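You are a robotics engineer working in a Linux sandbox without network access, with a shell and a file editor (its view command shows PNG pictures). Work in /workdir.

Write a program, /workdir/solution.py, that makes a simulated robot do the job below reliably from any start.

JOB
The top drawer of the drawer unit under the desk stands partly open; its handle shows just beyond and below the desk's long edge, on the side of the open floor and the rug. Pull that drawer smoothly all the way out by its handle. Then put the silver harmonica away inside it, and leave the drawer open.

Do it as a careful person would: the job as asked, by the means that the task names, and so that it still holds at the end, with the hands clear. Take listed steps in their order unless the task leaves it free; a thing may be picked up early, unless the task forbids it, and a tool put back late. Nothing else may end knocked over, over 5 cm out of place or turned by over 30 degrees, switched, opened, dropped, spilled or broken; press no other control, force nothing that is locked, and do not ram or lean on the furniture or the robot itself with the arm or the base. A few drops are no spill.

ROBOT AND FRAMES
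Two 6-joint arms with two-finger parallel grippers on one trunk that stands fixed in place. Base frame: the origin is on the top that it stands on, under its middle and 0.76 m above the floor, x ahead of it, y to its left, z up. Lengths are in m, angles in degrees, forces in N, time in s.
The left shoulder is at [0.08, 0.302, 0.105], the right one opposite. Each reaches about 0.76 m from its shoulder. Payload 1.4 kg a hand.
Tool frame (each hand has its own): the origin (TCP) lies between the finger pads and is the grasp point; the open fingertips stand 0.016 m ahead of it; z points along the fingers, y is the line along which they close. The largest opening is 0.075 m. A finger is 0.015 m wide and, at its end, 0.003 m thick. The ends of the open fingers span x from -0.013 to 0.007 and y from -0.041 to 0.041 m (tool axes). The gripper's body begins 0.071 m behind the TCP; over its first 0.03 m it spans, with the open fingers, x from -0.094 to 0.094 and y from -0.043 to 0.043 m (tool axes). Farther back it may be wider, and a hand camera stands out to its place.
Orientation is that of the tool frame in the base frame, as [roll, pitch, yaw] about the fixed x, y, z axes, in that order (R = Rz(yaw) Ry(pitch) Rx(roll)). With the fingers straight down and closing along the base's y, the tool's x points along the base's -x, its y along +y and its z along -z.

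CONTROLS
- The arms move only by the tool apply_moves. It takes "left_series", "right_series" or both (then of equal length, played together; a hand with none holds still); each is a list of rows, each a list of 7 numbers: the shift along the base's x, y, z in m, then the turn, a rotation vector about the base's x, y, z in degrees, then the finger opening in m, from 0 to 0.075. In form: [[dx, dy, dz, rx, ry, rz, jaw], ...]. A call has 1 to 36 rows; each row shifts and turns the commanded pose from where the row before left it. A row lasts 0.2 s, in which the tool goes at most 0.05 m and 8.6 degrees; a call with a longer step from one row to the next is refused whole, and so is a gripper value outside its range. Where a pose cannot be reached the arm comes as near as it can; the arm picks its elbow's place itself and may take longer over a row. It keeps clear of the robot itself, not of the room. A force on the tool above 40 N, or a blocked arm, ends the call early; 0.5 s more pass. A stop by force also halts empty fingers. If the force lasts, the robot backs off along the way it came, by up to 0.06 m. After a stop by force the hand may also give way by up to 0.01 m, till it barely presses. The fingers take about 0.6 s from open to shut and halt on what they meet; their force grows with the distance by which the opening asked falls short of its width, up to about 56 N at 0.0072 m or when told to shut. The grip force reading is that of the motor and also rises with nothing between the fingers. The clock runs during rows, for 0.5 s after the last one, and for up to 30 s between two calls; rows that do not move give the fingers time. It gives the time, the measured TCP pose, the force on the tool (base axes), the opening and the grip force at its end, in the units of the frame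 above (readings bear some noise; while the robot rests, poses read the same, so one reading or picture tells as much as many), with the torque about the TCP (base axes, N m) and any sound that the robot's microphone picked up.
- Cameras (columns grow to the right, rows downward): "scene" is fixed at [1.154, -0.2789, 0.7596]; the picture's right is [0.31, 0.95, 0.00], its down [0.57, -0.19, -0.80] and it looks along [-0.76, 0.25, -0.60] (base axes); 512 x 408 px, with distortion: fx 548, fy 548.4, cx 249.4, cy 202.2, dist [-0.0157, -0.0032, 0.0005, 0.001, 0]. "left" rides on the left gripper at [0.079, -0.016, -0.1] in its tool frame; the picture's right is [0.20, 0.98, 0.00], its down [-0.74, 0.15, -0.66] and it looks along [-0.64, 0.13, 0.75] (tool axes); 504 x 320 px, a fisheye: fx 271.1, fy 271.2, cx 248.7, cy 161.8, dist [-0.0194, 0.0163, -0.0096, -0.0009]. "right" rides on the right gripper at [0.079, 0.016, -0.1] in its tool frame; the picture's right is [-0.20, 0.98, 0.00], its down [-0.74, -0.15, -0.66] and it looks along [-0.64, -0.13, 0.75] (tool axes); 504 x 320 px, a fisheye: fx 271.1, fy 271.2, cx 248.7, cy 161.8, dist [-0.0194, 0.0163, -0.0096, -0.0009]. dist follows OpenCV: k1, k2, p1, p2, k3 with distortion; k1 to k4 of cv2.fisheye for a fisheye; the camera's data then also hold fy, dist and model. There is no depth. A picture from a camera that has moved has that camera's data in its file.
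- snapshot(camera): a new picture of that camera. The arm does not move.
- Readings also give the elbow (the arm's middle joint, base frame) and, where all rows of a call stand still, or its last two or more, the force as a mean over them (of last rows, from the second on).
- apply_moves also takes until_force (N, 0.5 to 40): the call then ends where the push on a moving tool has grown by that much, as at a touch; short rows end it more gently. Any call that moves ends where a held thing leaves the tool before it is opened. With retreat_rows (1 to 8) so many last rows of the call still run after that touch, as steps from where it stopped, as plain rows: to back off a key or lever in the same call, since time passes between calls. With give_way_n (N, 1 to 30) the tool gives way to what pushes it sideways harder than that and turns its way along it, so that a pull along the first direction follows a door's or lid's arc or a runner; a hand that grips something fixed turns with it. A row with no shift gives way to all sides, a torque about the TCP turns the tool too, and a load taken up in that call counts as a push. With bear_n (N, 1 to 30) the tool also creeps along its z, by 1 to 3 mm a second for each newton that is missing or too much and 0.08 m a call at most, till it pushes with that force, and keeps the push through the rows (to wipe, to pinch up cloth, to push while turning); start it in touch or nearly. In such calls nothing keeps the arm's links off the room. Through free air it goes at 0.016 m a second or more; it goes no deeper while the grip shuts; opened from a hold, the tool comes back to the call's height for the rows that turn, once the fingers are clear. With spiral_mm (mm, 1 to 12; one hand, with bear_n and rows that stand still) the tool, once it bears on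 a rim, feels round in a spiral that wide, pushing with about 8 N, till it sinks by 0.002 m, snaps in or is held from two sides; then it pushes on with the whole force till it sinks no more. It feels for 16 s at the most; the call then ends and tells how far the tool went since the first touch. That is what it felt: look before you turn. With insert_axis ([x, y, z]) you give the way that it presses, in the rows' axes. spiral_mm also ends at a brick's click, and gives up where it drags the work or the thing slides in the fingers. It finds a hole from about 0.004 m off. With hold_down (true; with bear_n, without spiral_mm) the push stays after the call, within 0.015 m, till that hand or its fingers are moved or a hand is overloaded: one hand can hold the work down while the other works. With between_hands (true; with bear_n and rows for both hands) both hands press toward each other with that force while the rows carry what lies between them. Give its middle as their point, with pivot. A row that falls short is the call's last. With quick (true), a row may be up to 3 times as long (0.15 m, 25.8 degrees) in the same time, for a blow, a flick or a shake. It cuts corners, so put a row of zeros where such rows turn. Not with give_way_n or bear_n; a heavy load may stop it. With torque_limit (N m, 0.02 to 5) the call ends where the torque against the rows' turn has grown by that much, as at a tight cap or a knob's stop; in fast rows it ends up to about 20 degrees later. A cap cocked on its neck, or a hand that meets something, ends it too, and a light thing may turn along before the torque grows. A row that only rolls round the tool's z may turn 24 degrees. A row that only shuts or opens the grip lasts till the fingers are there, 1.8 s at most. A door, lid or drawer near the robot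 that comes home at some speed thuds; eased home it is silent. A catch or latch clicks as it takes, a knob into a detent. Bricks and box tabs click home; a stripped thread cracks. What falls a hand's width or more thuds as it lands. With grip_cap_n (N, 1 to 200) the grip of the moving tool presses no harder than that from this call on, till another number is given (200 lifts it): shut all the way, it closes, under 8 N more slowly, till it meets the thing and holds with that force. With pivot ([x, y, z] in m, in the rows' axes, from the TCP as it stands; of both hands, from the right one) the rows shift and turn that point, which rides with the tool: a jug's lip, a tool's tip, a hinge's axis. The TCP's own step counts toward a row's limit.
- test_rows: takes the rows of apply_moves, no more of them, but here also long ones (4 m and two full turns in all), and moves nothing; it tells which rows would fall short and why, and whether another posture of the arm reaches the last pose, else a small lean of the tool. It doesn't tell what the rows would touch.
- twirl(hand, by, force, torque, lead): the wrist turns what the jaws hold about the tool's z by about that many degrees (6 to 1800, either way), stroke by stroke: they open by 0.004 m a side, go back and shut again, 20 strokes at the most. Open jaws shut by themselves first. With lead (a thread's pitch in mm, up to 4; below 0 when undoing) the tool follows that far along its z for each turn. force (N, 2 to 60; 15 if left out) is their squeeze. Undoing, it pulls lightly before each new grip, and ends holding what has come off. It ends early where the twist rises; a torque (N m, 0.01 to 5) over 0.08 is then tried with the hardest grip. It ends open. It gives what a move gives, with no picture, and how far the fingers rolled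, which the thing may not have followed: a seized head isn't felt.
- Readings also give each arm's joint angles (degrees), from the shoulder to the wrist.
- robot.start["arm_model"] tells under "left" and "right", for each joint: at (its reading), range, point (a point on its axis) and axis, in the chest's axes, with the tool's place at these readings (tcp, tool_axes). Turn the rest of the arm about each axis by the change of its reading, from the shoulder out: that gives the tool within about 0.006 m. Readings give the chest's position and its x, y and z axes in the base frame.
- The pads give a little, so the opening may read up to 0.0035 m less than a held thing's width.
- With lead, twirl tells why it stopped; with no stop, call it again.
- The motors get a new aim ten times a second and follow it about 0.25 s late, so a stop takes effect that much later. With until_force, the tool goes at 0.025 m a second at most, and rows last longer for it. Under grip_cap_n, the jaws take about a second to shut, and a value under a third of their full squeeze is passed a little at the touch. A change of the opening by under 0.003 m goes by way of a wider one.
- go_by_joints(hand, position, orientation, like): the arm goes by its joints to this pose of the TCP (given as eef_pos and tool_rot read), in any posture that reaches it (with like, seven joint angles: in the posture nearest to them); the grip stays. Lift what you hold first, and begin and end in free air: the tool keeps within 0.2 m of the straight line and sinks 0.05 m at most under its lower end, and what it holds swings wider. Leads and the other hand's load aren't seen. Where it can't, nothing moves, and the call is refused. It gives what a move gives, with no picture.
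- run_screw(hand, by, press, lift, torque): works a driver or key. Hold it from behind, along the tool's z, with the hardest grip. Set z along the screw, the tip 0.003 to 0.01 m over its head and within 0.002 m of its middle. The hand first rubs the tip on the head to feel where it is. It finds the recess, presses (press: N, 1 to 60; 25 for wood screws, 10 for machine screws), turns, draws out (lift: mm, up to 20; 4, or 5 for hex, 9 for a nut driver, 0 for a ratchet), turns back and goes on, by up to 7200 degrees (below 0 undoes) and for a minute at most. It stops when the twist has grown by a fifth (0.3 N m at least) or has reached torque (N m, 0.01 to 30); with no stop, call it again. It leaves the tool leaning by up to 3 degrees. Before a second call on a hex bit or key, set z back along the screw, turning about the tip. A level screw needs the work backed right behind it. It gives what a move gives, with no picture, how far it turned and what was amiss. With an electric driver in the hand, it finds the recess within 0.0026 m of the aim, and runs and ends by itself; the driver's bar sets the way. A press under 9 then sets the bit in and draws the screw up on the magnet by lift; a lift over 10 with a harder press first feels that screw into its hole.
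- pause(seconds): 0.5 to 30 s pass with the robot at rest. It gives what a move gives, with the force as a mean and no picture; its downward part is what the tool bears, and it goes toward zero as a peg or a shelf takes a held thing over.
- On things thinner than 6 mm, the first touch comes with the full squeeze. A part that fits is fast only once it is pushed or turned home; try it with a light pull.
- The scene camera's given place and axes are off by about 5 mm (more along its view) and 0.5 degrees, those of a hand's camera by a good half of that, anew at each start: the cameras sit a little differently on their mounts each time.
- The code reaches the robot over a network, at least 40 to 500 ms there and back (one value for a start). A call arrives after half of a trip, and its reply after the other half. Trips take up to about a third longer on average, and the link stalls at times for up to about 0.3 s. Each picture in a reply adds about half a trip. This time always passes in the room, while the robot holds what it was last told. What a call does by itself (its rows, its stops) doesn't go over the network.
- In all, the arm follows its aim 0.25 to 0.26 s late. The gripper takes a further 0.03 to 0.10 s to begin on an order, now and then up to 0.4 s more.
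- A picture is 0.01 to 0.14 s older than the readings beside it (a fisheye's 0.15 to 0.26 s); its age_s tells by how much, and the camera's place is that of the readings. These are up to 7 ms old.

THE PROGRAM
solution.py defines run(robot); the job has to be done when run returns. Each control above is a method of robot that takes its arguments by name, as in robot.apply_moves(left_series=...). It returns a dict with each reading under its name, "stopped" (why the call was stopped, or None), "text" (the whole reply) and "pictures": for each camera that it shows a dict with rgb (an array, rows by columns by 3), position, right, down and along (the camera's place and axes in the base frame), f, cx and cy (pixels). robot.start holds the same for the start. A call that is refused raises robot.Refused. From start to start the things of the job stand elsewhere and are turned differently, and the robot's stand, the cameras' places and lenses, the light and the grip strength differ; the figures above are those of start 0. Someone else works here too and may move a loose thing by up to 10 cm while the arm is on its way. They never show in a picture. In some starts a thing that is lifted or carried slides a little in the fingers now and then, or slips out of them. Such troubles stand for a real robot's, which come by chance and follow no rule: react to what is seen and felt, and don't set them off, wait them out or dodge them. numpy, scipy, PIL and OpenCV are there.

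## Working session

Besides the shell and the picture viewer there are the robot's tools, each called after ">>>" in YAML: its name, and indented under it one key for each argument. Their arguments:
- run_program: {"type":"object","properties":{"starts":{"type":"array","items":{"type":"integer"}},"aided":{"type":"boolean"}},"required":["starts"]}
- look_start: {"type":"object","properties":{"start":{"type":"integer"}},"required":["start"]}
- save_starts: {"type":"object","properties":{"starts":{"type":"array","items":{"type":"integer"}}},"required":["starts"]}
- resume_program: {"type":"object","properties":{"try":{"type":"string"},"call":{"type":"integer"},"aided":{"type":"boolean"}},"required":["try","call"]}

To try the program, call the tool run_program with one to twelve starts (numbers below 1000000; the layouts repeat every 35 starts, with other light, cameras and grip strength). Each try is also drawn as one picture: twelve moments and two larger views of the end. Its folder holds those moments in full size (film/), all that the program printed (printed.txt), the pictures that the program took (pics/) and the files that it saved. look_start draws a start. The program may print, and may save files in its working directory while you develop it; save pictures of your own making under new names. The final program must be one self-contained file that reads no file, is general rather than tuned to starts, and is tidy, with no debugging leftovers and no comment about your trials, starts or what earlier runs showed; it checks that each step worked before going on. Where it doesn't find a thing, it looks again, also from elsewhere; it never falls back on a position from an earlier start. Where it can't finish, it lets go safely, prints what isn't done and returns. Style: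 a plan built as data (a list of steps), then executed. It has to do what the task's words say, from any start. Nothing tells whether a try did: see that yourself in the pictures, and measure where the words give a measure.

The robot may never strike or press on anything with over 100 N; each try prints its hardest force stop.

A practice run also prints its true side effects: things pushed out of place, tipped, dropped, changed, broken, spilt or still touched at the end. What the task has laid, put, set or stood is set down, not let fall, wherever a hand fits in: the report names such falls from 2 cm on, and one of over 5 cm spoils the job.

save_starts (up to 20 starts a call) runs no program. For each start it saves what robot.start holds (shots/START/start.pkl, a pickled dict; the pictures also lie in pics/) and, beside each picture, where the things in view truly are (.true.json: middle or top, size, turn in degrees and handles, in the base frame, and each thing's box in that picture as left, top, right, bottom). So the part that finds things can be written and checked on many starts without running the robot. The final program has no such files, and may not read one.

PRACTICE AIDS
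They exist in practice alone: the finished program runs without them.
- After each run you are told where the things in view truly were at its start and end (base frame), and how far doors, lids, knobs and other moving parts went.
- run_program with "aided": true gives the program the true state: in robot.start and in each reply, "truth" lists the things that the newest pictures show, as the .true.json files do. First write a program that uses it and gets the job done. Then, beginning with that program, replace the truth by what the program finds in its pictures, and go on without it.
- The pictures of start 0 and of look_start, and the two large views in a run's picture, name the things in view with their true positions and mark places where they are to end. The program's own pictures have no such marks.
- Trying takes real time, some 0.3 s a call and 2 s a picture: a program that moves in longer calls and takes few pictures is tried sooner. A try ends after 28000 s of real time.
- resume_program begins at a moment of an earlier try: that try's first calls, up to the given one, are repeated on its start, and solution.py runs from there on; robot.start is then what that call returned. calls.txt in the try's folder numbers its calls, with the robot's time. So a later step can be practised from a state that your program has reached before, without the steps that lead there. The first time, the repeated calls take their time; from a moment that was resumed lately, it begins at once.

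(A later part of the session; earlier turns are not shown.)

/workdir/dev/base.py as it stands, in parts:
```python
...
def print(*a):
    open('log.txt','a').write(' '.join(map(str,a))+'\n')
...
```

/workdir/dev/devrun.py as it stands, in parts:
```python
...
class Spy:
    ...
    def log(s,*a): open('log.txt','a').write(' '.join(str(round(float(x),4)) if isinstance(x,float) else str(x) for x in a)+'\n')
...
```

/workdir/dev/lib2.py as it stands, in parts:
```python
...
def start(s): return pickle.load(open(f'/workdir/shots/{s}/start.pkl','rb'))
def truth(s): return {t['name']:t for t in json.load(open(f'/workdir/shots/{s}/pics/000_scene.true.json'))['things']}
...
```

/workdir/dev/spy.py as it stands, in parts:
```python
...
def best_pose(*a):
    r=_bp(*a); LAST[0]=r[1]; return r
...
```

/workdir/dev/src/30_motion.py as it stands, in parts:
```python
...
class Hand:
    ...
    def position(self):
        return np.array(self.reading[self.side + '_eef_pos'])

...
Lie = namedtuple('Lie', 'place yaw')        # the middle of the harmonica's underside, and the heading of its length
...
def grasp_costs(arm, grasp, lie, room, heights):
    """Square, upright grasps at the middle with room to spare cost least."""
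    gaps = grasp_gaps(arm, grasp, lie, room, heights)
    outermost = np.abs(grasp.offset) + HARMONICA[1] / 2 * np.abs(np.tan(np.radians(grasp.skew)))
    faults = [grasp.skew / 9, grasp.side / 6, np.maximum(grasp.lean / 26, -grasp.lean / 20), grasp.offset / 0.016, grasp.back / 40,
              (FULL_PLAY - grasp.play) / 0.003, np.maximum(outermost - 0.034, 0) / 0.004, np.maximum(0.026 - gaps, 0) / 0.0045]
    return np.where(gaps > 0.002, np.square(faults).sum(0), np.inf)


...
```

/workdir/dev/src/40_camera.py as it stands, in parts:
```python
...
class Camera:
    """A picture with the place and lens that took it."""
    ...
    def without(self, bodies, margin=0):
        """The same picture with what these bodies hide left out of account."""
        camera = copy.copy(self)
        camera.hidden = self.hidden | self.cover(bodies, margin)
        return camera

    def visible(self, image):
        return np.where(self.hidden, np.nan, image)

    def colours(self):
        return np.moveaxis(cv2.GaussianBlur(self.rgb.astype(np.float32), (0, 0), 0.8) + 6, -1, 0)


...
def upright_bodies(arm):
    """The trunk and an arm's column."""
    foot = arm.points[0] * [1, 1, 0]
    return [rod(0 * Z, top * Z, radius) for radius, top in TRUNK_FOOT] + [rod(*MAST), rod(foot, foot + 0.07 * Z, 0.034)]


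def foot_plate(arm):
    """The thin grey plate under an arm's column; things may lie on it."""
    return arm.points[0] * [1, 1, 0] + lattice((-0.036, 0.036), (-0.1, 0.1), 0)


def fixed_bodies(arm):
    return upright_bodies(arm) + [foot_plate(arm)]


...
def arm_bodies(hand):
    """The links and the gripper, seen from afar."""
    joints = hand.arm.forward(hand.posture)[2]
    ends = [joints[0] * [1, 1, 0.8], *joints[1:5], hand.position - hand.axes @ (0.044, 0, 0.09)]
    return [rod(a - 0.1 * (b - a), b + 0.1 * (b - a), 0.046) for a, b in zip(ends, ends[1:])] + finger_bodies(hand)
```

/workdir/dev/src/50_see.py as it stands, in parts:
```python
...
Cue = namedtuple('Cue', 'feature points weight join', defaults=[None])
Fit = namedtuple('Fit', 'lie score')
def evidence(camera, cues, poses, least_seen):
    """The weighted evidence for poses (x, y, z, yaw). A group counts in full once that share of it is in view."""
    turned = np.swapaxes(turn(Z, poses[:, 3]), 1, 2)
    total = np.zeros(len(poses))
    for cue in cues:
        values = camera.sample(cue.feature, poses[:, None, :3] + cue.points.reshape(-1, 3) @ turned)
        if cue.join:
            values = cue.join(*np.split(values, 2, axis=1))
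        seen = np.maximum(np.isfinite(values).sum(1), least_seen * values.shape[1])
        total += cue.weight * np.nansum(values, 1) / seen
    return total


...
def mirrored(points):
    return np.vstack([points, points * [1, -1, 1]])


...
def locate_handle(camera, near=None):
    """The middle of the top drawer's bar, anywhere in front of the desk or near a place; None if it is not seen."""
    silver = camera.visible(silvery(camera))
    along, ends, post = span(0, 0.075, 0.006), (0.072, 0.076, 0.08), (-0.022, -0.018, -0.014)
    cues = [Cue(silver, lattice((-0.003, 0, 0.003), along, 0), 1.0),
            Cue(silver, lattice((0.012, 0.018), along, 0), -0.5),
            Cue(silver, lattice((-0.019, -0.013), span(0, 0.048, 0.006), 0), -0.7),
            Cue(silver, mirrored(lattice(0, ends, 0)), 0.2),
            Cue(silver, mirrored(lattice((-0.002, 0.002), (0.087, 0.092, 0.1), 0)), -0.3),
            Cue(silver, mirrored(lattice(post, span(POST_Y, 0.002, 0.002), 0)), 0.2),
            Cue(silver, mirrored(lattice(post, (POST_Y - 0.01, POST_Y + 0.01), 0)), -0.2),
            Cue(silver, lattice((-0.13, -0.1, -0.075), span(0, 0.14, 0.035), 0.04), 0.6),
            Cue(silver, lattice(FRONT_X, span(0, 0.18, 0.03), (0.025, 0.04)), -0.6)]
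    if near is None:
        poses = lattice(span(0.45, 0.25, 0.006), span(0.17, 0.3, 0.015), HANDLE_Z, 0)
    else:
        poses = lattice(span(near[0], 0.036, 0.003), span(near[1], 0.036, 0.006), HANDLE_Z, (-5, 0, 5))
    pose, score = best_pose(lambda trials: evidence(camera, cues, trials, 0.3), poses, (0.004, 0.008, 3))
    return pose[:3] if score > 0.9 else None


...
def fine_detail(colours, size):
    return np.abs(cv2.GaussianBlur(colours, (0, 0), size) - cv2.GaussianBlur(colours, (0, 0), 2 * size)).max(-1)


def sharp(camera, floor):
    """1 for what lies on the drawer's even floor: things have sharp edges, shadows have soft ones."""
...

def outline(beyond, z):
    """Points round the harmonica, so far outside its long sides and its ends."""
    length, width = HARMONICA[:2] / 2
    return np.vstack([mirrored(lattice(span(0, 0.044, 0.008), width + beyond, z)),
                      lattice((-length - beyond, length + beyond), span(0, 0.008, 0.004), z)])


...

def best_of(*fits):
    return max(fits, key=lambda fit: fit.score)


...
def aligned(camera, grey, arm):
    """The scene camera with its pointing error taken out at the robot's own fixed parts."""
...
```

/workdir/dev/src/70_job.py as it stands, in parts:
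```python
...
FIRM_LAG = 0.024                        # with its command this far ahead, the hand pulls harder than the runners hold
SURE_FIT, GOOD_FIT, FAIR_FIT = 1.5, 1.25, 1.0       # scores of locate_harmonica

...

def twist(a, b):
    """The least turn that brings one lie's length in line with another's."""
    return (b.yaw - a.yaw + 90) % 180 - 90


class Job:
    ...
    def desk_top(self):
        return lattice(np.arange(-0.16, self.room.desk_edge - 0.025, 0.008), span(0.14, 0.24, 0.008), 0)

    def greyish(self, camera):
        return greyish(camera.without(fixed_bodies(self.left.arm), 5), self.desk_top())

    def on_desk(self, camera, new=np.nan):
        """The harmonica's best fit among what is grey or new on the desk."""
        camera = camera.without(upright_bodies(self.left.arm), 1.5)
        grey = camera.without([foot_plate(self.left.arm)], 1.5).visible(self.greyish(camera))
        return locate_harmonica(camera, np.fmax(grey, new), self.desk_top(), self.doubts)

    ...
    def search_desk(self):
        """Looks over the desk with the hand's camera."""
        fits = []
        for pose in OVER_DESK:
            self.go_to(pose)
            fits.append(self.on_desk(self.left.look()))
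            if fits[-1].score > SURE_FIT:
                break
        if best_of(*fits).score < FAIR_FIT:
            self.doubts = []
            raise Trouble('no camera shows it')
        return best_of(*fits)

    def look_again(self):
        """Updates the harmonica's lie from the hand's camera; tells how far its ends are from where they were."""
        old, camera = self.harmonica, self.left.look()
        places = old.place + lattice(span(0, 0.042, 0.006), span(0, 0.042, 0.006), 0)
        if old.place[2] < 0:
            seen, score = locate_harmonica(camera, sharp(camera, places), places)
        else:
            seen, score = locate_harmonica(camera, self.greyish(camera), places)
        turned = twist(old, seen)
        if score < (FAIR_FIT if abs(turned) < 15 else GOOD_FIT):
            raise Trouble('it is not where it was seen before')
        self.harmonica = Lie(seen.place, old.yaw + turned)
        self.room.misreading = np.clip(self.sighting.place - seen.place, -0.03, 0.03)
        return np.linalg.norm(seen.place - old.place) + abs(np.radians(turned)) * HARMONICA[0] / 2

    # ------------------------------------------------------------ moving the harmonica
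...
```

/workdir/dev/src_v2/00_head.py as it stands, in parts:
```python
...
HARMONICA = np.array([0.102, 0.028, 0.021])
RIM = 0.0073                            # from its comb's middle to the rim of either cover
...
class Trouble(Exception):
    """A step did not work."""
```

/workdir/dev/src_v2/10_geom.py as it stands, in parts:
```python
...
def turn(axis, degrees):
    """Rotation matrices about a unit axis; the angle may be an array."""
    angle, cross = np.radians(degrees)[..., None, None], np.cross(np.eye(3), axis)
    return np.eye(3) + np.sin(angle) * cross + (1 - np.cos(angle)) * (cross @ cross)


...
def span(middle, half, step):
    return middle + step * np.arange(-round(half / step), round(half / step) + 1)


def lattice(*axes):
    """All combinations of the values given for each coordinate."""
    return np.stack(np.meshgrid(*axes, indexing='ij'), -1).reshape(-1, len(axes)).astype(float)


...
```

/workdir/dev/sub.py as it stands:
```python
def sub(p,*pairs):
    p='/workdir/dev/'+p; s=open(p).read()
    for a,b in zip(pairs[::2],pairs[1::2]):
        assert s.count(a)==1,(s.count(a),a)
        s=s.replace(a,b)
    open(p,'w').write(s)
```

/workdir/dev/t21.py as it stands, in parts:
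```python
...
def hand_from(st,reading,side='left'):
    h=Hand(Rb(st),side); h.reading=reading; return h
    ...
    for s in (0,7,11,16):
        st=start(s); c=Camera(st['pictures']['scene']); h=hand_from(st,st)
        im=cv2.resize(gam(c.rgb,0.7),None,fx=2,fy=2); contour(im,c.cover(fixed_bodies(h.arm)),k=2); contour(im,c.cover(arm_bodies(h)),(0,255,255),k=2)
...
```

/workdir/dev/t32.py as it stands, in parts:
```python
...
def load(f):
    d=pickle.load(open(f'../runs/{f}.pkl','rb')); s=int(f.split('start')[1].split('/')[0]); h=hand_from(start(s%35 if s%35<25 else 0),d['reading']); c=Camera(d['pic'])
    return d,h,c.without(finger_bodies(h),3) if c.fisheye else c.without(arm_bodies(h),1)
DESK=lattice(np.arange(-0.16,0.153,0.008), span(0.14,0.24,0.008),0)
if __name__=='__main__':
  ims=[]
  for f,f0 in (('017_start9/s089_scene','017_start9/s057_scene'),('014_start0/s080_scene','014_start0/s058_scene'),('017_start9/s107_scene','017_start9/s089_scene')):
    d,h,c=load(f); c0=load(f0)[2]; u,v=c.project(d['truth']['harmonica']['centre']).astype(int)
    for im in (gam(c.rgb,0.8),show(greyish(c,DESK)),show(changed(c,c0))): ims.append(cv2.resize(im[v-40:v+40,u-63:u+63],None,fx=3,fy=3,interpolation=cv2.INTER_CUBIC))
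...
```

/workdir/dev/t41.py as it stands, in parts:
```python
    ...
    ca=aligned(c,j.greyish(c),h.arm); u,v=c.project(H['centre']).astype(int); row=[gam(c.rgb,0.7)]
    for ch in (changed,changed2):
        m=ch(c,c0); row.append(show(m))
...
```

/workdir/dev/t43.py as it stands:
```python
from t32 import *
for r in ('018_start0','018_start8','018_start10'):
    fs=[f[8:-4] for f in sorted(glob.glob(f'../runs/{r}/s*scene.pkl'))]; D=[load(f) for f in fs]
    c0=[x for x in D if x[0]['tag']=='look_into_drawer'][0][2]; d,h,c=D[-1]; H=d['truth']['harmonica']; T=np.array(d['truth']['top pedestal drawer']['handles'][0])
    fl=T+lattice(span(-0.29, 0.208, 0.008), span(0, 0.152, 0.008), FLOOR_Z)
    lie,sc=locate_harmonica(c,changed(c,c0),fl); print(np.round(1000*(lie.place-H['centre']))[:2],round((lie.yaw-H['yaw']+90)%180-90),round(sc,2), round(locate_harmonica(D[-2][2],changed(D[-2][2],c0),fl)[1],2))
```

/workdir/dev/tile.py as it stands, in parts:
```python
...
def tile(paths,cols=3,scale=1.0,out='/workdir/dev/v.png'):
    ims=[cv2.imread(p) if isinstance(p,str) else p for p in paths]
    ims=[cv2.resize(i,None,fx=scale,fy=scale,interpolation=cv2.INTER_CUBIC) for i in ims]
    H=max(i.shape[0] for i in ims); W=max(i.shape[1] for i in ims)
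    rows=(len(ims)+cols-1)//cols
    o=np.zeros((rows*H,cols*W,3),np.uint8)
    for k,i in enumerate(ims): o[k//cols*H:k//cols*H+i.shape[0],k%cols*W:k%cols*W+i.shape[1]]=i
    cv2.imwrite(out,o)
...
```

View /workdir/dev/v.png

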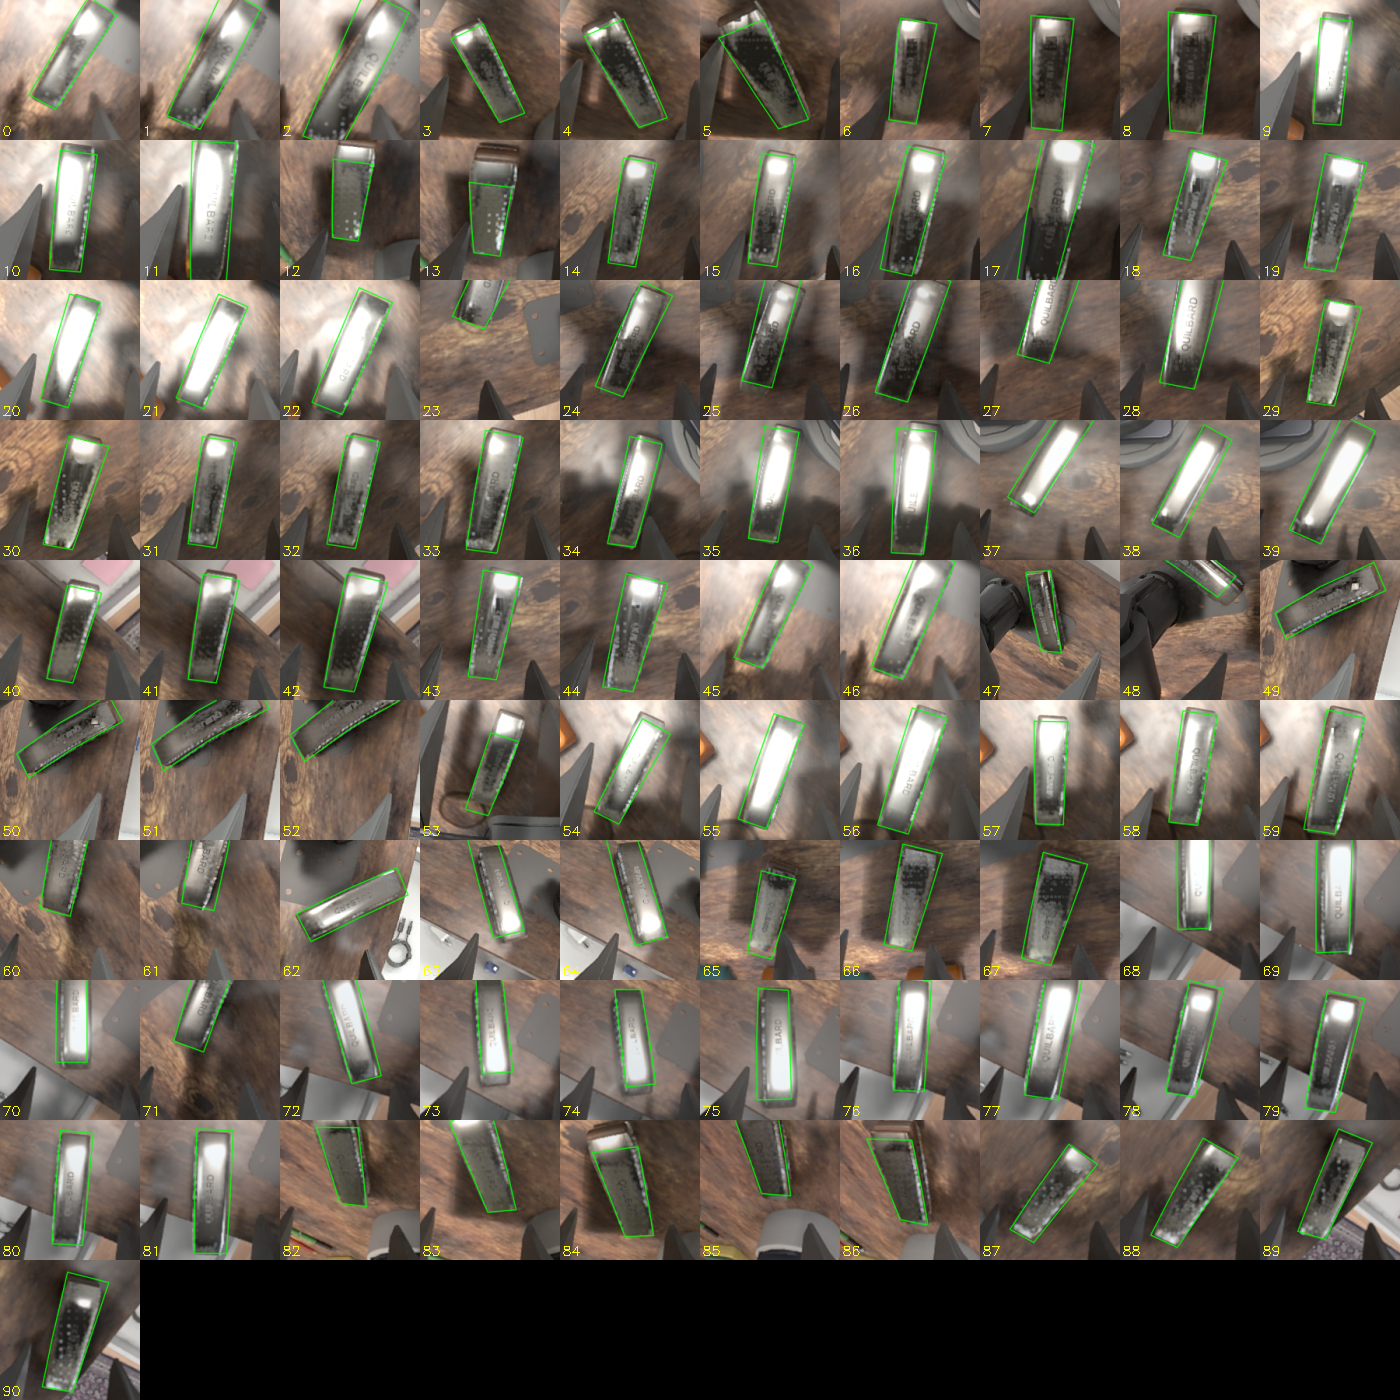

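```bash
cd /workdir/dev; cat > fit.py <<'E'
from t32 import *
LS=0.5
top=HARMONICA[2]-0.003; Lh,Wh=HARMONICA[:2]/2
def sides(b,z,dx=0): return mirrored(lattice(span(dx,0.044,0.008),Wh+b,z))
def ends(b,z): return lattice((-Lh-b,Lh+b),span(0,0.008,0.004),z)
def busy(c):
    return np.tanh(fine_detail(np.log(c.rgb+np.float32(12)),1.0)/0.06)
NAMES='in bot s6 e6 r15 sC eC oC inD outD alC inC endin sC2 br'.split()
def groups(c,g,hid=None):
    light=c.visible(np.log(c.colours().mean(0))); u=c.visible(g); D=c.visible(busy(c))
    ins=lattice(span(0,0.045,0.009),(-0.009,0,0.009),top)
    return [Cue(u,ins,1),Cue(u,lattice(span(0,0.045,0.015),(-0.009,0.009),0.003),1),
      Cue(u,np.stack([sides(0.006,top),sides(0.006,0)]),1,np.fmin),Cue(u,np.stack([ends(0.006,top),ends(0.006,0)]),1,np.fmin),
      Cue(u,np.stack([outline(0.015,top),outline(0.015,0)]),1,np.fmin),
      Cue(light,np.stack([sides(-0.003,top),sides(0.003,top)]),1,contrast),Cue(light,np.stack([ends(-0.003,top),ends(0.003,top)]),1,contrast),
      Cue(light,np.stack([outline(0.011,0),outline(0.017,0)]),1,contrast),
      Cue(D,outline(-0.001,top),1),Cue(D,np.stack([outline(0.008,top),outline(0.008,0)]),1,np.fmin),
      Cue(light,np.stack([sides(-0.002,top,-0.003),sides(-0.002,top,0.003)]),1,contrast),
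      Cue(light,np.stack([sides(-0.003,top),sides(-0.008,top)]),1,contrast),
      Cue(u,ends(-0.005,top),1),
      Cue(light,np.stack([sides(-0.003,0.002),sides(0.003,0.002)]),1,contrast),
      Cue(D,ins,1)]
def feats(c,G,P): return np.stack([evidence(c,[g],P,LS) for g in G],1)
W0=np.array([1,.3,-.56,-.24,-.5,.7,.3,-.5,0,0,0,0,0,0,0])
def items():
    lab=pickle.load(open('lab.pk','rb')); out=[]
    for i,(f,v) in enumerate(lab.items()):
        if i in (48,53,13,5,86,73): continue
        d,h,c=load(f); out.append((f,c,greyish(c.without(fixed_bodies(h.arm),5),DESK),v['pose'],h))
    for s in range(25):
        st=start(s); h=hand_from(st,st); c=Camera(st['pictures']['scene']).without(arm_bodies(h),1); H=truth(s)['harmonica']
        g=greyish(c.without(fixed_bodies(h.arm),5),DESK); c=aligned(c,g,h.arm); g=greyish(c.without(fixed_bodies(h.arm),5),DESK)
        g=c.without([foot_plate(h.arm)],1.5).visible(g); c=c.without(upright_bodies(h.arm),1.5); G=groups(c,g)
        pose,sc=best_pose(lambda t:feats(c,G,t)@W0,lattice(span(H['centre'][0],0.009,0.003),span(H['centre'][1],0.009,0.003),0,H['yaw']),(0.002,0.002,2))
        if sc>0.9: out.append((f'scene{s}',c,g,pose,h))
    return out
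def off(P,p):
    d=(P[:,:3]-p[:3])@turn(Z,p[3]); return np.sqrt((d[:,0]/0.008)**2+(d[:,1]/0.004)**2+(((P[:,3]-p[3]+90)%180-90)/6)**2)
if __name__=='__main__':
    rng=np.random.default_rng(0); data=[]
    for f,c,g,p,h in items():
        G=groups(c,g)
        near=p+rng.normal(0,1,(1500,4))*[0.012,0.012,0,8]*rng.uniform(0.1,2,(1500,1)); near=np.vstack([p,near])
        far=np.c_[rng.uniform(-0.16,0.153,9000),rng.uniform(-0.1,0.38,9000),np.zeros(9000),rng.uniform(0,180,9000)] if not c.fisheye else p+rng.uniform(-1,1,(9000,4))*[0.12,0.12,0,90]
        far=far[far[:,0]<0.153]; F=feats(c,G,far); sc=F@W0; keep=np.argsort(-sc)[:150]
        more=(far[keep][:,None]+rng.normal(0,1,(150,12,4))*[0.004,0.004,0,5]).reshape(-1,4)
        P=np.vstack([near,far[np.argsort(-sc)[:1200]],more]); data.append((f,P,feats(c,G,P).astype(np.float32),off(P,p)))
    pickle.dump(data,open('fitdata.pk','wb')); print(len(data))
E
time python3 fit.py; cat > fit2.py <<'E'
import pickle,numpy as np,sys
from scipy.optimize import minimize
from scipy.special import logsumexp
np.set_printoptions(precision=2,suppress=True,linewidth=170)
NAMES='in bot s6 e6 r15 sC eC oC inD outD alC inC endin sC2 br'.split()
W0=np.array([1,.3,-.56,-.24,-.5,.7,.3,-.5,0,0,0,0,0,0,0])
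data=pickle.load(open('fitdata.pk','rb'))
def report(w):
    for kind in (False,True):
        D=[d for d in data if d[0].startswith('scene')==kind]
        t=np.array([(F@w)[o<1.2].max() for f,P,F,o in D]); n=np.array([(F@w)[o>2.5].max() for f,P,F,o in D]); fa=np.array([(F@w)[o>9].max() for f,P,F,o in D])
        print(' scene' if kind else ' hand ','true',np.percentile(t,[0,5,50]),'far',np.percentile(fa,[50,95,100]),'margin near',np.percentile(t-n,[0,5,50]),'far',np.percentile(t-fa,[0,5,50]))
def train(use,lam=0.02):
    def loss(v):
        w=np.zeros(15); w[use]=v[:-1]; T=0.08; L=0; g=np.zeros(16)
        for f,P,F,o in data:
            s=F@w; pos=o<1.2; neg=o>2.0; m=0.05*np.minimum(o,9)
            a=np.r_[(s+m)[neg],v[-1]+0.25]/T; b=s[pos]/T; la,lb=logsumexp(a),logsumexp(b); x=la-lb; L+=T*np.logaddexp(0,x); k=1/(1+np.exp(-x)); pa=np.exp(a-la)
            g[:15]+=k*(pa[:-1]@F[neg]-np.exp(b-lb)@F[pos]); g[15]+=k*pa[-1]
            far=o>9; a=(s[far]+0.25-v[-1])/T; la=logsumexp(a); L+=T*np.logaddexp(0,la); k=1/(1+np.exp(-la)); g[:15]+=k*np.exp(a-la)@F[far]; g[15]-=k
        n=len(data); return L/n+lam*(w@w),np.r_[g[:15][use]/n+2*lam*w[use],g[15]/n]
    r=minimize(loss,np.r_[W0[use],1],jac=True,method='L-BFGS-B'); w=np.zeros(15); w[use]=r.x[:-1]; return w,r.x[-1],r.fun
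if __name__=='__main__':
  report(W0)
  for drop in sys.argv[1:]:
    use=[i for i,n in enumerate(NAMES) if n not in drop.split(',')]; w,t,L=train(use); print({n:round(float(x),2) for n,x in zip(NAMES,w) if x},round(t,2),round(L,3)); report(w)
E
python3 fit2.py - inD,outD,br
```

```text
110
 hand  true [1.14 1.2  1.52] far [1.11 1.31 1.41] margin near [-0.11  0.05  0.32] far [-0.11  0.05  0.47]
 scene true [1.34 1.37 1.51] far [0.92 1.22 1.29] margin near [0.04 0.15 0.22] far [0.2  0.27 0.54]
{'in': 0.82, 'bot': 0.48, 's6': -0.47, 'e6': -0.3, 'r15': -0.37, 'sC': 0.52, 'eC': 0.35, 'oC': -0.37, 'inD': 0.57, 'outD': -0.17, 'alC': -0.44, 'inC': 0.29, 'endin': 0.34, 'sC2': 0.56, 'br': 0.33} 2.59 0.134
 hand  true [2.25 2.4  2.78] far [2.01 2.27 2.38] margin near [0.02 0.26 0.56] far [0.05 0.35 0.79]
 scene true [2.33 2.39 2.53] far [1.87 2.11 2.14] margin near [0.05 0.11 0.27] far [0.36 0.44 0.7 ]
{'in': 0.91, 'bot': 0.37, 's6': -0.57, 'e6': -0.34, 'r15': -0.45, 'sC': 0.71, 'eC': 0.4, 'oC': -0.43, 'alC': -0.47, 'inC': 0.3, 'endin': 0.37, 'sC2': 0.59} 2.19 0.157
 hand  true [1.84 2.01 2.39] far [1.68 1.92 2.  ] margin near [-0.03  0.21  0.52] far [-0.03  0.33  0.74]
 scene true [1.86 1.88 2.07] far [1.36 1.7  1.8 ] margin near [0.02 0.14 0.29] far [0.28 0.38 0.71]
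real	1m42.655s
user	1m27.037s
sys	0m15.704s
```

```bash
cd /workdir/dev; (OMP_NUM_THREADS=1 python3 fit2.py outD,br outD,br,inC,endin | tail -6 > o1.txt & OMP_NUM_THREADS=1 python3 fit2.py outD,br,endin outD,inD,inC| tail -6 > o2.txt; wait); cat o1.txt o2.txt; python3 - <<'E'
import sys; sys.argv=['']
from fit2 import *
w=np.array([.8,.5,-.5,-.3,-.4,.5,.35,-.4,.7,0,-.45,.3,.35,.55,0])
report(w)
for f,P,F,o in data:
    s=F@w; t=s[o<1.2].max(); fa=s[o>9].max()
    if t<2.35 or fa>2.15 or t-s[o>2.5].max()<0.15: print(f,round(t,2),round(fa,2),P[o>9][s[o>9].argmax()],round(s[o>2.5].max(),2))
E
```

```text
{'in': 0.83, 'bot': 0.46, 's6': -0.48, 'e6': -0.32, 'r15': -0.39, 'sC': 0.5, 'eC': 0.33, 'oC': -0.38, 'inD': 0.69, 'alC': -0.43, 'inC': 0.36, 'endin': 0.33, 'sC2': 0.55} 2.51 0.139
 hand  true [2.2  2.32 2.71] far [1.94 2.22 2.3 ] margin near [-0.03  0.25  0.56] far [0.06 0.32 0.83]
 scene true [2.24 2.27 2.43] far [1.77 2.05 2.09] margin near [0.04 0.09 0.26] far [0.32 0.38 0.68]
{'in': 0.94, 'bot': 0.5, 's6': -0.46, 'e6': -0.23, 'r15': -0.41, 'sC': 0.57, 'eC': 0.43, 'oC': -0.35, 'inD': 0.69, 'alC': -0.38, 'sC2': 0.65} 2.39 0.151
 hand  true [2.04 2.13 2.54] far [1.81 2.09 2.31] margin near [-0.02  0.18  0.5 ] far [0.04 0.23 0.77]
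 scene true [2.09 2.17 2.31] far [1.64 1.98 2.01] margin near [0.11 0.14 0.23] far [0.27 0.36 0.71]
{'in': 0.95, 'bot': 0.49, 's6': -0.48, 'e6': -0.24, 'r15': -0.41, 'sC': 0.47, 'eC': 0.4, 'oC': -0.36, 'inD': 0.73, 'alC': -0.43, 'inC': 0.38, 'sC2': 0.54} 2.42 0.147
 hand  true [2.09 2.23 2.62] far [1.86 2.13 2.26] margin near [-0.03  0.18  0.51] far [0.09 0.3  0.81]
 scene true [2.15 2.16 2.31] far [1.66 2.   2.03] margin near [0.1  0.1  0.22] far [0.26 0.33 0.7 ]
{'in': 0.84, 'bot': 0.47, 's6': -0.5, 'e6': -0.3, 'r15': -0.36, 'sC': 0.72, 'eC': 0.44, 'oC': -0.38, 'alC': -0.43, 'endin': 0.37, 'sC2': 0.66, 'br': 0.49} 2.48 0.146
 hand  true [2.07 2.25 2.63] far [1.95 2.19 2.29] margin near [0.02 0.16 0.51] far [0.02 0.39 0.72]
 scene true [2.21 2.33 2.44] far [1.71 2.04 2.05] margin near [0.06 0.18 0.3 ] far [0.39 0.41 0.74]
 hand  true [2.19 2.32 2.71] far [1.94 2.22 2.28] margin near [-0.04  0.24  0.57] far [0.06 0.31 0.81]
 scene true [2.24 2.29 2.43] far [1.78 2.06 2.11] margin near [0.04 0.09 0.27] far [0.31 0.37 0.67]
010_start9/s060_left 2.7 2.28 [-0.01 -0.08  0.   63.02] 2.28
014_start0/s045_left 2.75 2.28 [  0.15   0.21   0.   -88.22] 2.28
014_start8/s045_left 2.19 1.86 [  0.02   0.26   0.   -79.57] 1.86
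016_start0/s012_left 2.26 1.8 [  0.02   0.31   0.   -89.81] 2.29
017_start16/s014_left 3.17 2.18 [   0.08    0.07    0.   -104.78] 2.18
017_start9/s040_left 2.3 2.02 [-0.01  0.02  0.   -7.21] 2.02
017_start9/s076_left 2.32 2.11 [-0.02  0.02  0.   -2.15] 2.11
017_start9/s112_left 2.28 2.22 [ 0.   -0.05  0.   50.45] 2.22
017_start9/s116_left 2.32 2.01 [-0.   -0.05  0.   36.  ] 2.01
017_start9/s118_left 2.33 1.88 [-0.   -0.06  0.   47.46] 1.97
018_start0/s048_left 2.86 2.22 [   0.16    0.22    0.   -102.95] 2.22
018_start15/s125_left 2.54 2.26 [  -0.04    0.24    0.   -175.59] 2.26
018_start15/s129_left 2.51 2.16 [  0.04   0.23   0.   -68.06] 2.16
018_start15/s131_left 2.6 2.2 [  0.05   0.23   0.   -89.32] 2.34
018_start15/s229_left 2.99 2.22 [  0.04   0.23   0.   -72.66] 2.34
021_start24/s172_left 2.31 1.56 [  0.16   0.16   0.   -73.29] 1.88
scene3 2.31 2.0 [-0.1  -0.1   0.   13.89] 2.05
scene8 2.42 2.05 [0.11 0.01 0.   2.03] 2.38
scene10 2.34 1.85 [ 0.06  0.18  0.   48.77] 2.17
scene14 2.24 1.58 [ 0.09  0.2   0.   76.13] 1.94
scene22 2.29 1.87 [ 0.07  0.03  0.   22.09] 2.21
```

```bash
cd /workdir/dev; python3 - <<'E'
from sub import sub
s=open('src/50_see.py').read()
a=s.index('def outline(beyond, z):'); b=s.index('def best_of(')
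new='''def sides(beyond, z, along=0.0):
    """Points so far outside the harmonica's long sides."""
    return mirrored(lattice(span(along, 0.044, 0.008), HARMONICA[1] / 2 + beyond, z))


def ends(beyond, z):
    return lattice(np.array([-1, 1]) * (HARMONICA[0] / 2 + beyond), span(0, 0.008, 0.004), z)


def outline(beyond, z):
    return np.vstack([sides(beyond, z), ends(beyond, z)])


def contrast(a, b):
    return np.tanh(np.abs(a - b) / 0.5)


def flat_cues(camera, unlike):
    """Lying flat, the harmonica is a solid bar with sharp, straight edges and bare surface round it."""
    top, unlike = HARMONICA[2] - 0.003, camera.visible(unlike)
    light = camera.visible(np.log(camera.colours().mean(0)))
    detail = camera.visible(np.tanh(fine_detail(np.log(camera.rgb + np.float32(12)), 1.0) / 0.06))
    return [Cue(unlike, lattice(span(0, 0.045, 0.009), (-0.009, 0, 0.009), top), 0.8),
            Cue(unlike, lattice(span(0, 0.045, 0.015), (-0.009, 0.009), 0.003), 0.5),
            Cue(unlike, ends(-0.005, top), 0.35),
            Cue(unlike, [sides(0.006, top), sides(0.006, 0)], -0.5, np.fmin),
            Cue(unlike, [ends(0.006, top), ends(0.006, 0)], -0.3, np.fmin),
            Cue(unlike, [outline(0.015, top), outline(0.015, 0)], -0.4, np.fmin),
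            Cue(detail, outline(-0.001, top), 0.7),
            Cue(light, [sides(-0.003, top), sides(0.003, top)], 0.5, contrast),
            Cue(light, [sides(-0.003, 0.002), sides(0.003, 0.002)], 0.55, contrast),
            Cue(light, [sides(-0.003, top), sides(-0.008, top)], 0.3, contrast),
            Cue(light, [ends(-0.003, top), ends(0.003, top)], 0.35, contrast),
            Cue(light, [sides(-0.002, top, -0.003), sides(-0.002, top, 0.003)], -0.45, contrast),
            Cue(light, [outline(0.011, 0), outline(0.017, 0)], -0.4, contrast)]


def on_edge_cues(camera, unlike):
    """On edge, its covers mirror the desk, and only their rims show, as two stripes."""
    rim, along = HARMONICA[1] - 0.003, span(0, 0.04, 0.008)
    soft = camera.visible(ndimage.gaussian_filter(np.nan_to_num(unlike), 1.2))
    return [Cue(soft, [lattice(along, -RIM, rim), lattice(along, RIM, rim)], 3.1, np.minimum),
            Cue(soft, lattice(along, 0, rim), -2.0),
            Cue(soft, mirrored(lattice(along, (0.014, 0.02), rim)), -1.4),
            Cue(soft, mirrored(lattice((-0.046, 0.046), RIM, rim)), 0.4),
            Cue(soft, mirrored(lattice((-0.062, -0.055, 0.055, 0.062), RIM, rim)), -0.8)]


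def locate_harmonica(camera, unlike, places, doubt=lambda poses: 0.0):
    """The harmonica's best fit near the given places, and its score.

    `unlike` marks what is not the bare surface, and `doubt` tells what is taken off the score of poses."""
    yaws = np.arange(0, 180, 9)
    poses = np.c_[np.repeat(places, len(yaws), 0), np.tile(yaws, len(places))]
    fits = [best_pose(lambda trials: evidence(camera, cues, trials, 0.5) - doubt(trials), poses, (0.005, 0.005, 8))
            for cues in (flat_cues(camera, unlike), on_edge_cues(camera, unlike))]
    pose, score = max(fits, key=lambda fit: fit[1])
    return Fit(Lie(pose[:3], pose[3]), score)


'''
open('src/50_see.py','w').write(s[:a]+new+s[b:])
sub('src/50_see.py','cue.points.reshape(-1, 3)','np.reshape(cue.points, (-1, 3))',"along, ends, post = span","along, tips, post = span","lattice(0, ends, 0)","lattice(0, tips, 0)")
sub('src/40_camera.py',"    ends = [joints[0]","    knots = [joints[0]","zip(ends, ends[1:])","zip(knots, knots[1:])")
sub('src/70_job.py','1.5, 1.25, 1.0 ','2.6, 2.3, 2.1 ',
'''def twist(a, b):
    """The least turn that brings one lie's length in line with another's."""
    return (b.yaw - a.yaw + 90) % 180 - 90
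''','''def twist(yaw, other):
    """The least turn that brings a bar from one heading in line with another."""
    return (other - yaw + 90) % 180 - 90
''',
'''        camera = camera.without(upright_bodies(self.left.arm), 1.5)
''','''        def doubt(poses):
            return sum(0.15 * (np.linalg.norm(poses[:, :3] - place, axis=1) < 0.05) for place in self.doubts)
        camera = camera.without(upright_bodies(self.left.arm), 1.5)
''','self.desk_top(), self.doubts)','self.desk_top(), doubt)',
'''        places = old.place + lattice(span(0, 0.042, 0.006), span(0, 0.042, 0.006), 0)
        if old.place[2] < 0:
            seen, score = locate_harmonica(camera, sharp(camera, places), places)
        else:
            seen, score = locate_harmonica(camera, self.greyish(camera), places)
        turned = twist(old, seen)
        if score < (FAIR_FIT if abs(turned) < 15 else GOOD_FIT):
            raise Trouble('it is not where it was seen before')
        self.harmonica = Lie(seen.place, old.yaw + turned)
''','''        places = old.place + lattice(span(0, 0.042, 0.006), span(0, 0.042, 0.006), 0)

        def doubt(poses):
            away = np.linalg.norm(poses[:, :3] - old.place, axis=1) / 0.05
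            return 0.3 * np.minimum(away ** 2 / 2 + (twist(old.yaw, poses[:, 3]) / 30) ** 2, 1)
        unlike = sharp(camera, places) if old.place[2] < 0 else self.greyish(camera)
        seen, score = locate_harmonica(camera, unlike, places, doubt)
        if score < FAIR_FIT:
            raise Trouble('it is not where it was seen before')
        turned = twist(old.yaw, seen.yaw)
        self.harmonica = Lie(seen.place, old.yaw + turned)
''',
"if best_of(*fits).score < FAIR_FIT:","if best_of(*fits).score < GOOD_FIT:")
E
sed -i 's/for ch in (changed,changed2)/for ch in (changed,)/; s/^tile.*//' t41.py; python3 t41.py; python3 t43.py; cat > t45.py <<'E'
from t32 import *
lab=pickle.load(open('lab.pk','rb')); K=list(lab)
for i in (3,4,5,12,13,84,86,82,85,53,48,73,74,75,0,6,9,14,20,24,34,40,43,49,54,57,60,61,62,65,68,87):
    f=K[i]; v=lab[f]; d,h,c=load(f); g=greyish(c.without(fixed_bodies(h.arm),5),DESK); cues=flat_cues(c,g); p=v['pose']; r=[]
    for z in (-0.016,-0.008,0,0.008,0.016,0.024):
        m=p[:3]+(c.position-p[:3])*z/(c.position[2]-0.018)
        pose,sc=best_pose(lambda t:evidence(c,cues,t,0.5),lattice(span(m[0],0.016,0.004),span(m[1],0.016,0.004),z,p[3]+np.array([-5,0,5])),(0.004,0.004,4)); r.append((sc,pose))
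    j=np.argmax([x[0] for x in r]); print(i,f[:16],' '.join('%.2f'%x[0] for x in r),j-2,np.round(1000*(r[j][1][:3]-p[:3])@turn(Z,p[3]))[:2].astype(int),np.round(1000*(r[2][1][:3]-p[:3])@turn(Z,p[3]))[:2].astype(int))
E
python3 t45.py
```

```text
018_start15/s048 changed [ 10. -10.] -4 2.68
017_start9/s089 changed [ 13. -25.] 52 2.34
014_start0/s080 changed [-2.  2.] 0 2.18
017_start9/s107 changed [ 24. -25.] 48 2.15
[Errno 2] No such file or directory: '../runs/018_start0/s035_scene.pkl'
018_start8/s066 changed [11. -7.] 0 2.78
[-11.  12.] -2 2.68 2.77
[3. 4.] 2 2.69 1.22
[-20.  -4.] 2 3.08 1.21
3 008_start5/s026_ 2.95 2.97 3.11 3.02 2.83 2.48 0 [0 0] [0 0]
4 008_start5/s028_ 2.91 2.99 3.12 3.08 2.75 2.43 0 [ 0 -1] [ 0 -1]
5 008_start5/s031_ 2.83 2.93 3.03 3.03 2.57 2.44 0 [ 0 -1] [ 0 -1]
12 010_start8/s071_ 2.65 2.74 3.07 3.09 3.17 3.11 2 [-25   2] [ 0 -1]
13 010_start8/s073_ 2.55 2.73 3.08 3.16 3.12 2.73 1 [-16  -1] [-1 -1]
84 021_start5/s051_ 2.61 2.76 2.88 2.95 2.73 2.76 1 [-15   2] [ 1 -1]
86 021_start6/s052_ 2.54 2.68 2.61 2.67 2.57 2.47 -1 [-19   9] [-12  -1]
82 021_start5/s044_ 2.51 2.74 2.93 3.05 3.07 2.96 2 [-28   5] [-1 -2]
85 021_start6/s045_ 2.79 3.00 2.97 2.98 2.81 2.80 -1 [-20   8] [-6  3]
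53 018_start8/s045_ 2.87 2.97 2.96 3.09 3.20 3.17 2 [-26   0] [-20   0]
48 018_start15/s054 1.93 1.96 1.96 2.01 2.01 2.09 3 [21  3] [12 -1]
73 021_start24/s099 2.48 2.60 2.65 2.63 2.70 2.69 2 [-5  3] [1 1]
74 021_start24/s103 2.62 2.69 2.67 2.64 2.62 2.58 -1 [ 6 -2] [-1  1]
75 021_start24/s105 2.51 2.58 2.59 2.57 2.60 2.52 2 [-8  0] [ 0 -5]
0 008_start10/s024 2.44 2.47 2.51 2.50 2.55 2.47 2 [-6 -1] [ 1 -1]
6 010_start3/s046_ 3.00 3.13 3.07 2.88 2.68 2.64 -1 [ 4 -1] [ 1 -1]
9 010_start8/s048_ 2.50 2.65 2.67 2.76 2.72 2.47 1 [-6  0] [ 0 -1]
14 010_start9/s043_ 2.85 2.95 3.03 2.98 2.75 2.65 0 [0 0] [0 0]
20 014_start8/s045_ 2.06 2.12 2.21 2.24 2.15 2.01 1 [-3  1] [0 0]
24 016_start0/s022_ 2.92 2.96 2.98 2.92 2.75 2.65 0 [0 0] [0 0]
34 017_start9/s036_ 2.58 2.61 2.66 2.83 2.73 2.48 1 [2 0] [-2 -1]
40 017_start9/s136_ 2.88 2.88 2.97 3.00 2.89 2.72 1 [-8 -1] [-1 -1]
43 018_start0/s046_ 2.74 2.82 2.83 2.65 2.56 2.49 0 [0 0] [0 0]
49 018_start15/s125 2.72 2.71 2.56 2.48 2.34 2.18 -2 [ 6 -3] [ 5 -1]
54 018_start8/s049_ 2.47 2.58 2.59 2.60 2.61 2.31 2 [-8 -5] [ 1 -2]
57 018_start8/s072_ 2.50 2.49 2.58 2.64 2.60 2.40 1 [-2  1] [2 0]
60 021_start15/s043 2.88 2.86 2.80 2.79 2.72 2.65 -2 [ 6 -3] [1 0]
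61 021_start15/s048 2.80 2.82 2.85 2.77 2.72 2.55 0 [0 0] [0 0]
62 021_start15/s053 2.79 2.77 2.69 2.49 2.31 2.10 -2 [-4  3] [2 0]
65 021_start17/s045 3.01 2.96 2.83 2.59 2.42 2.31 -2 [ 6 -2] [-7 -1]
68 021_start24/s046 2.65 2.67 2.63 2.62 2.65 2.68 3 [4 1] [-1 -4]
87 021_start7/s048_ 2.97 3.10 3.01 2.74 2.54 2.40 -1 [2 0] [-1 -2]
```

```bash
cd /workdir/dev; python3 - <<'E'
from sub import sub
sub('src/30_motion.py',"""    outermost = np.abs(grasp.offset) + HARMONICA[1] / 2 * np.abs(np.tan(np.radians(grasp.skew)))
""","""    unsure = 0.0004 * np.maximum(-grasp.lean, 0)        # leaning that way, the hand's camera looks along the desk
    outermost = np.abs(grasp.offset) + HARMONICA[1] / 2 * np.abs(np.tan(np.radians(grasp.skew))) + unsure
""")
E
cd ..; sh dev/mk.sh devrun.py spy.py
```

```text
(no output)
```

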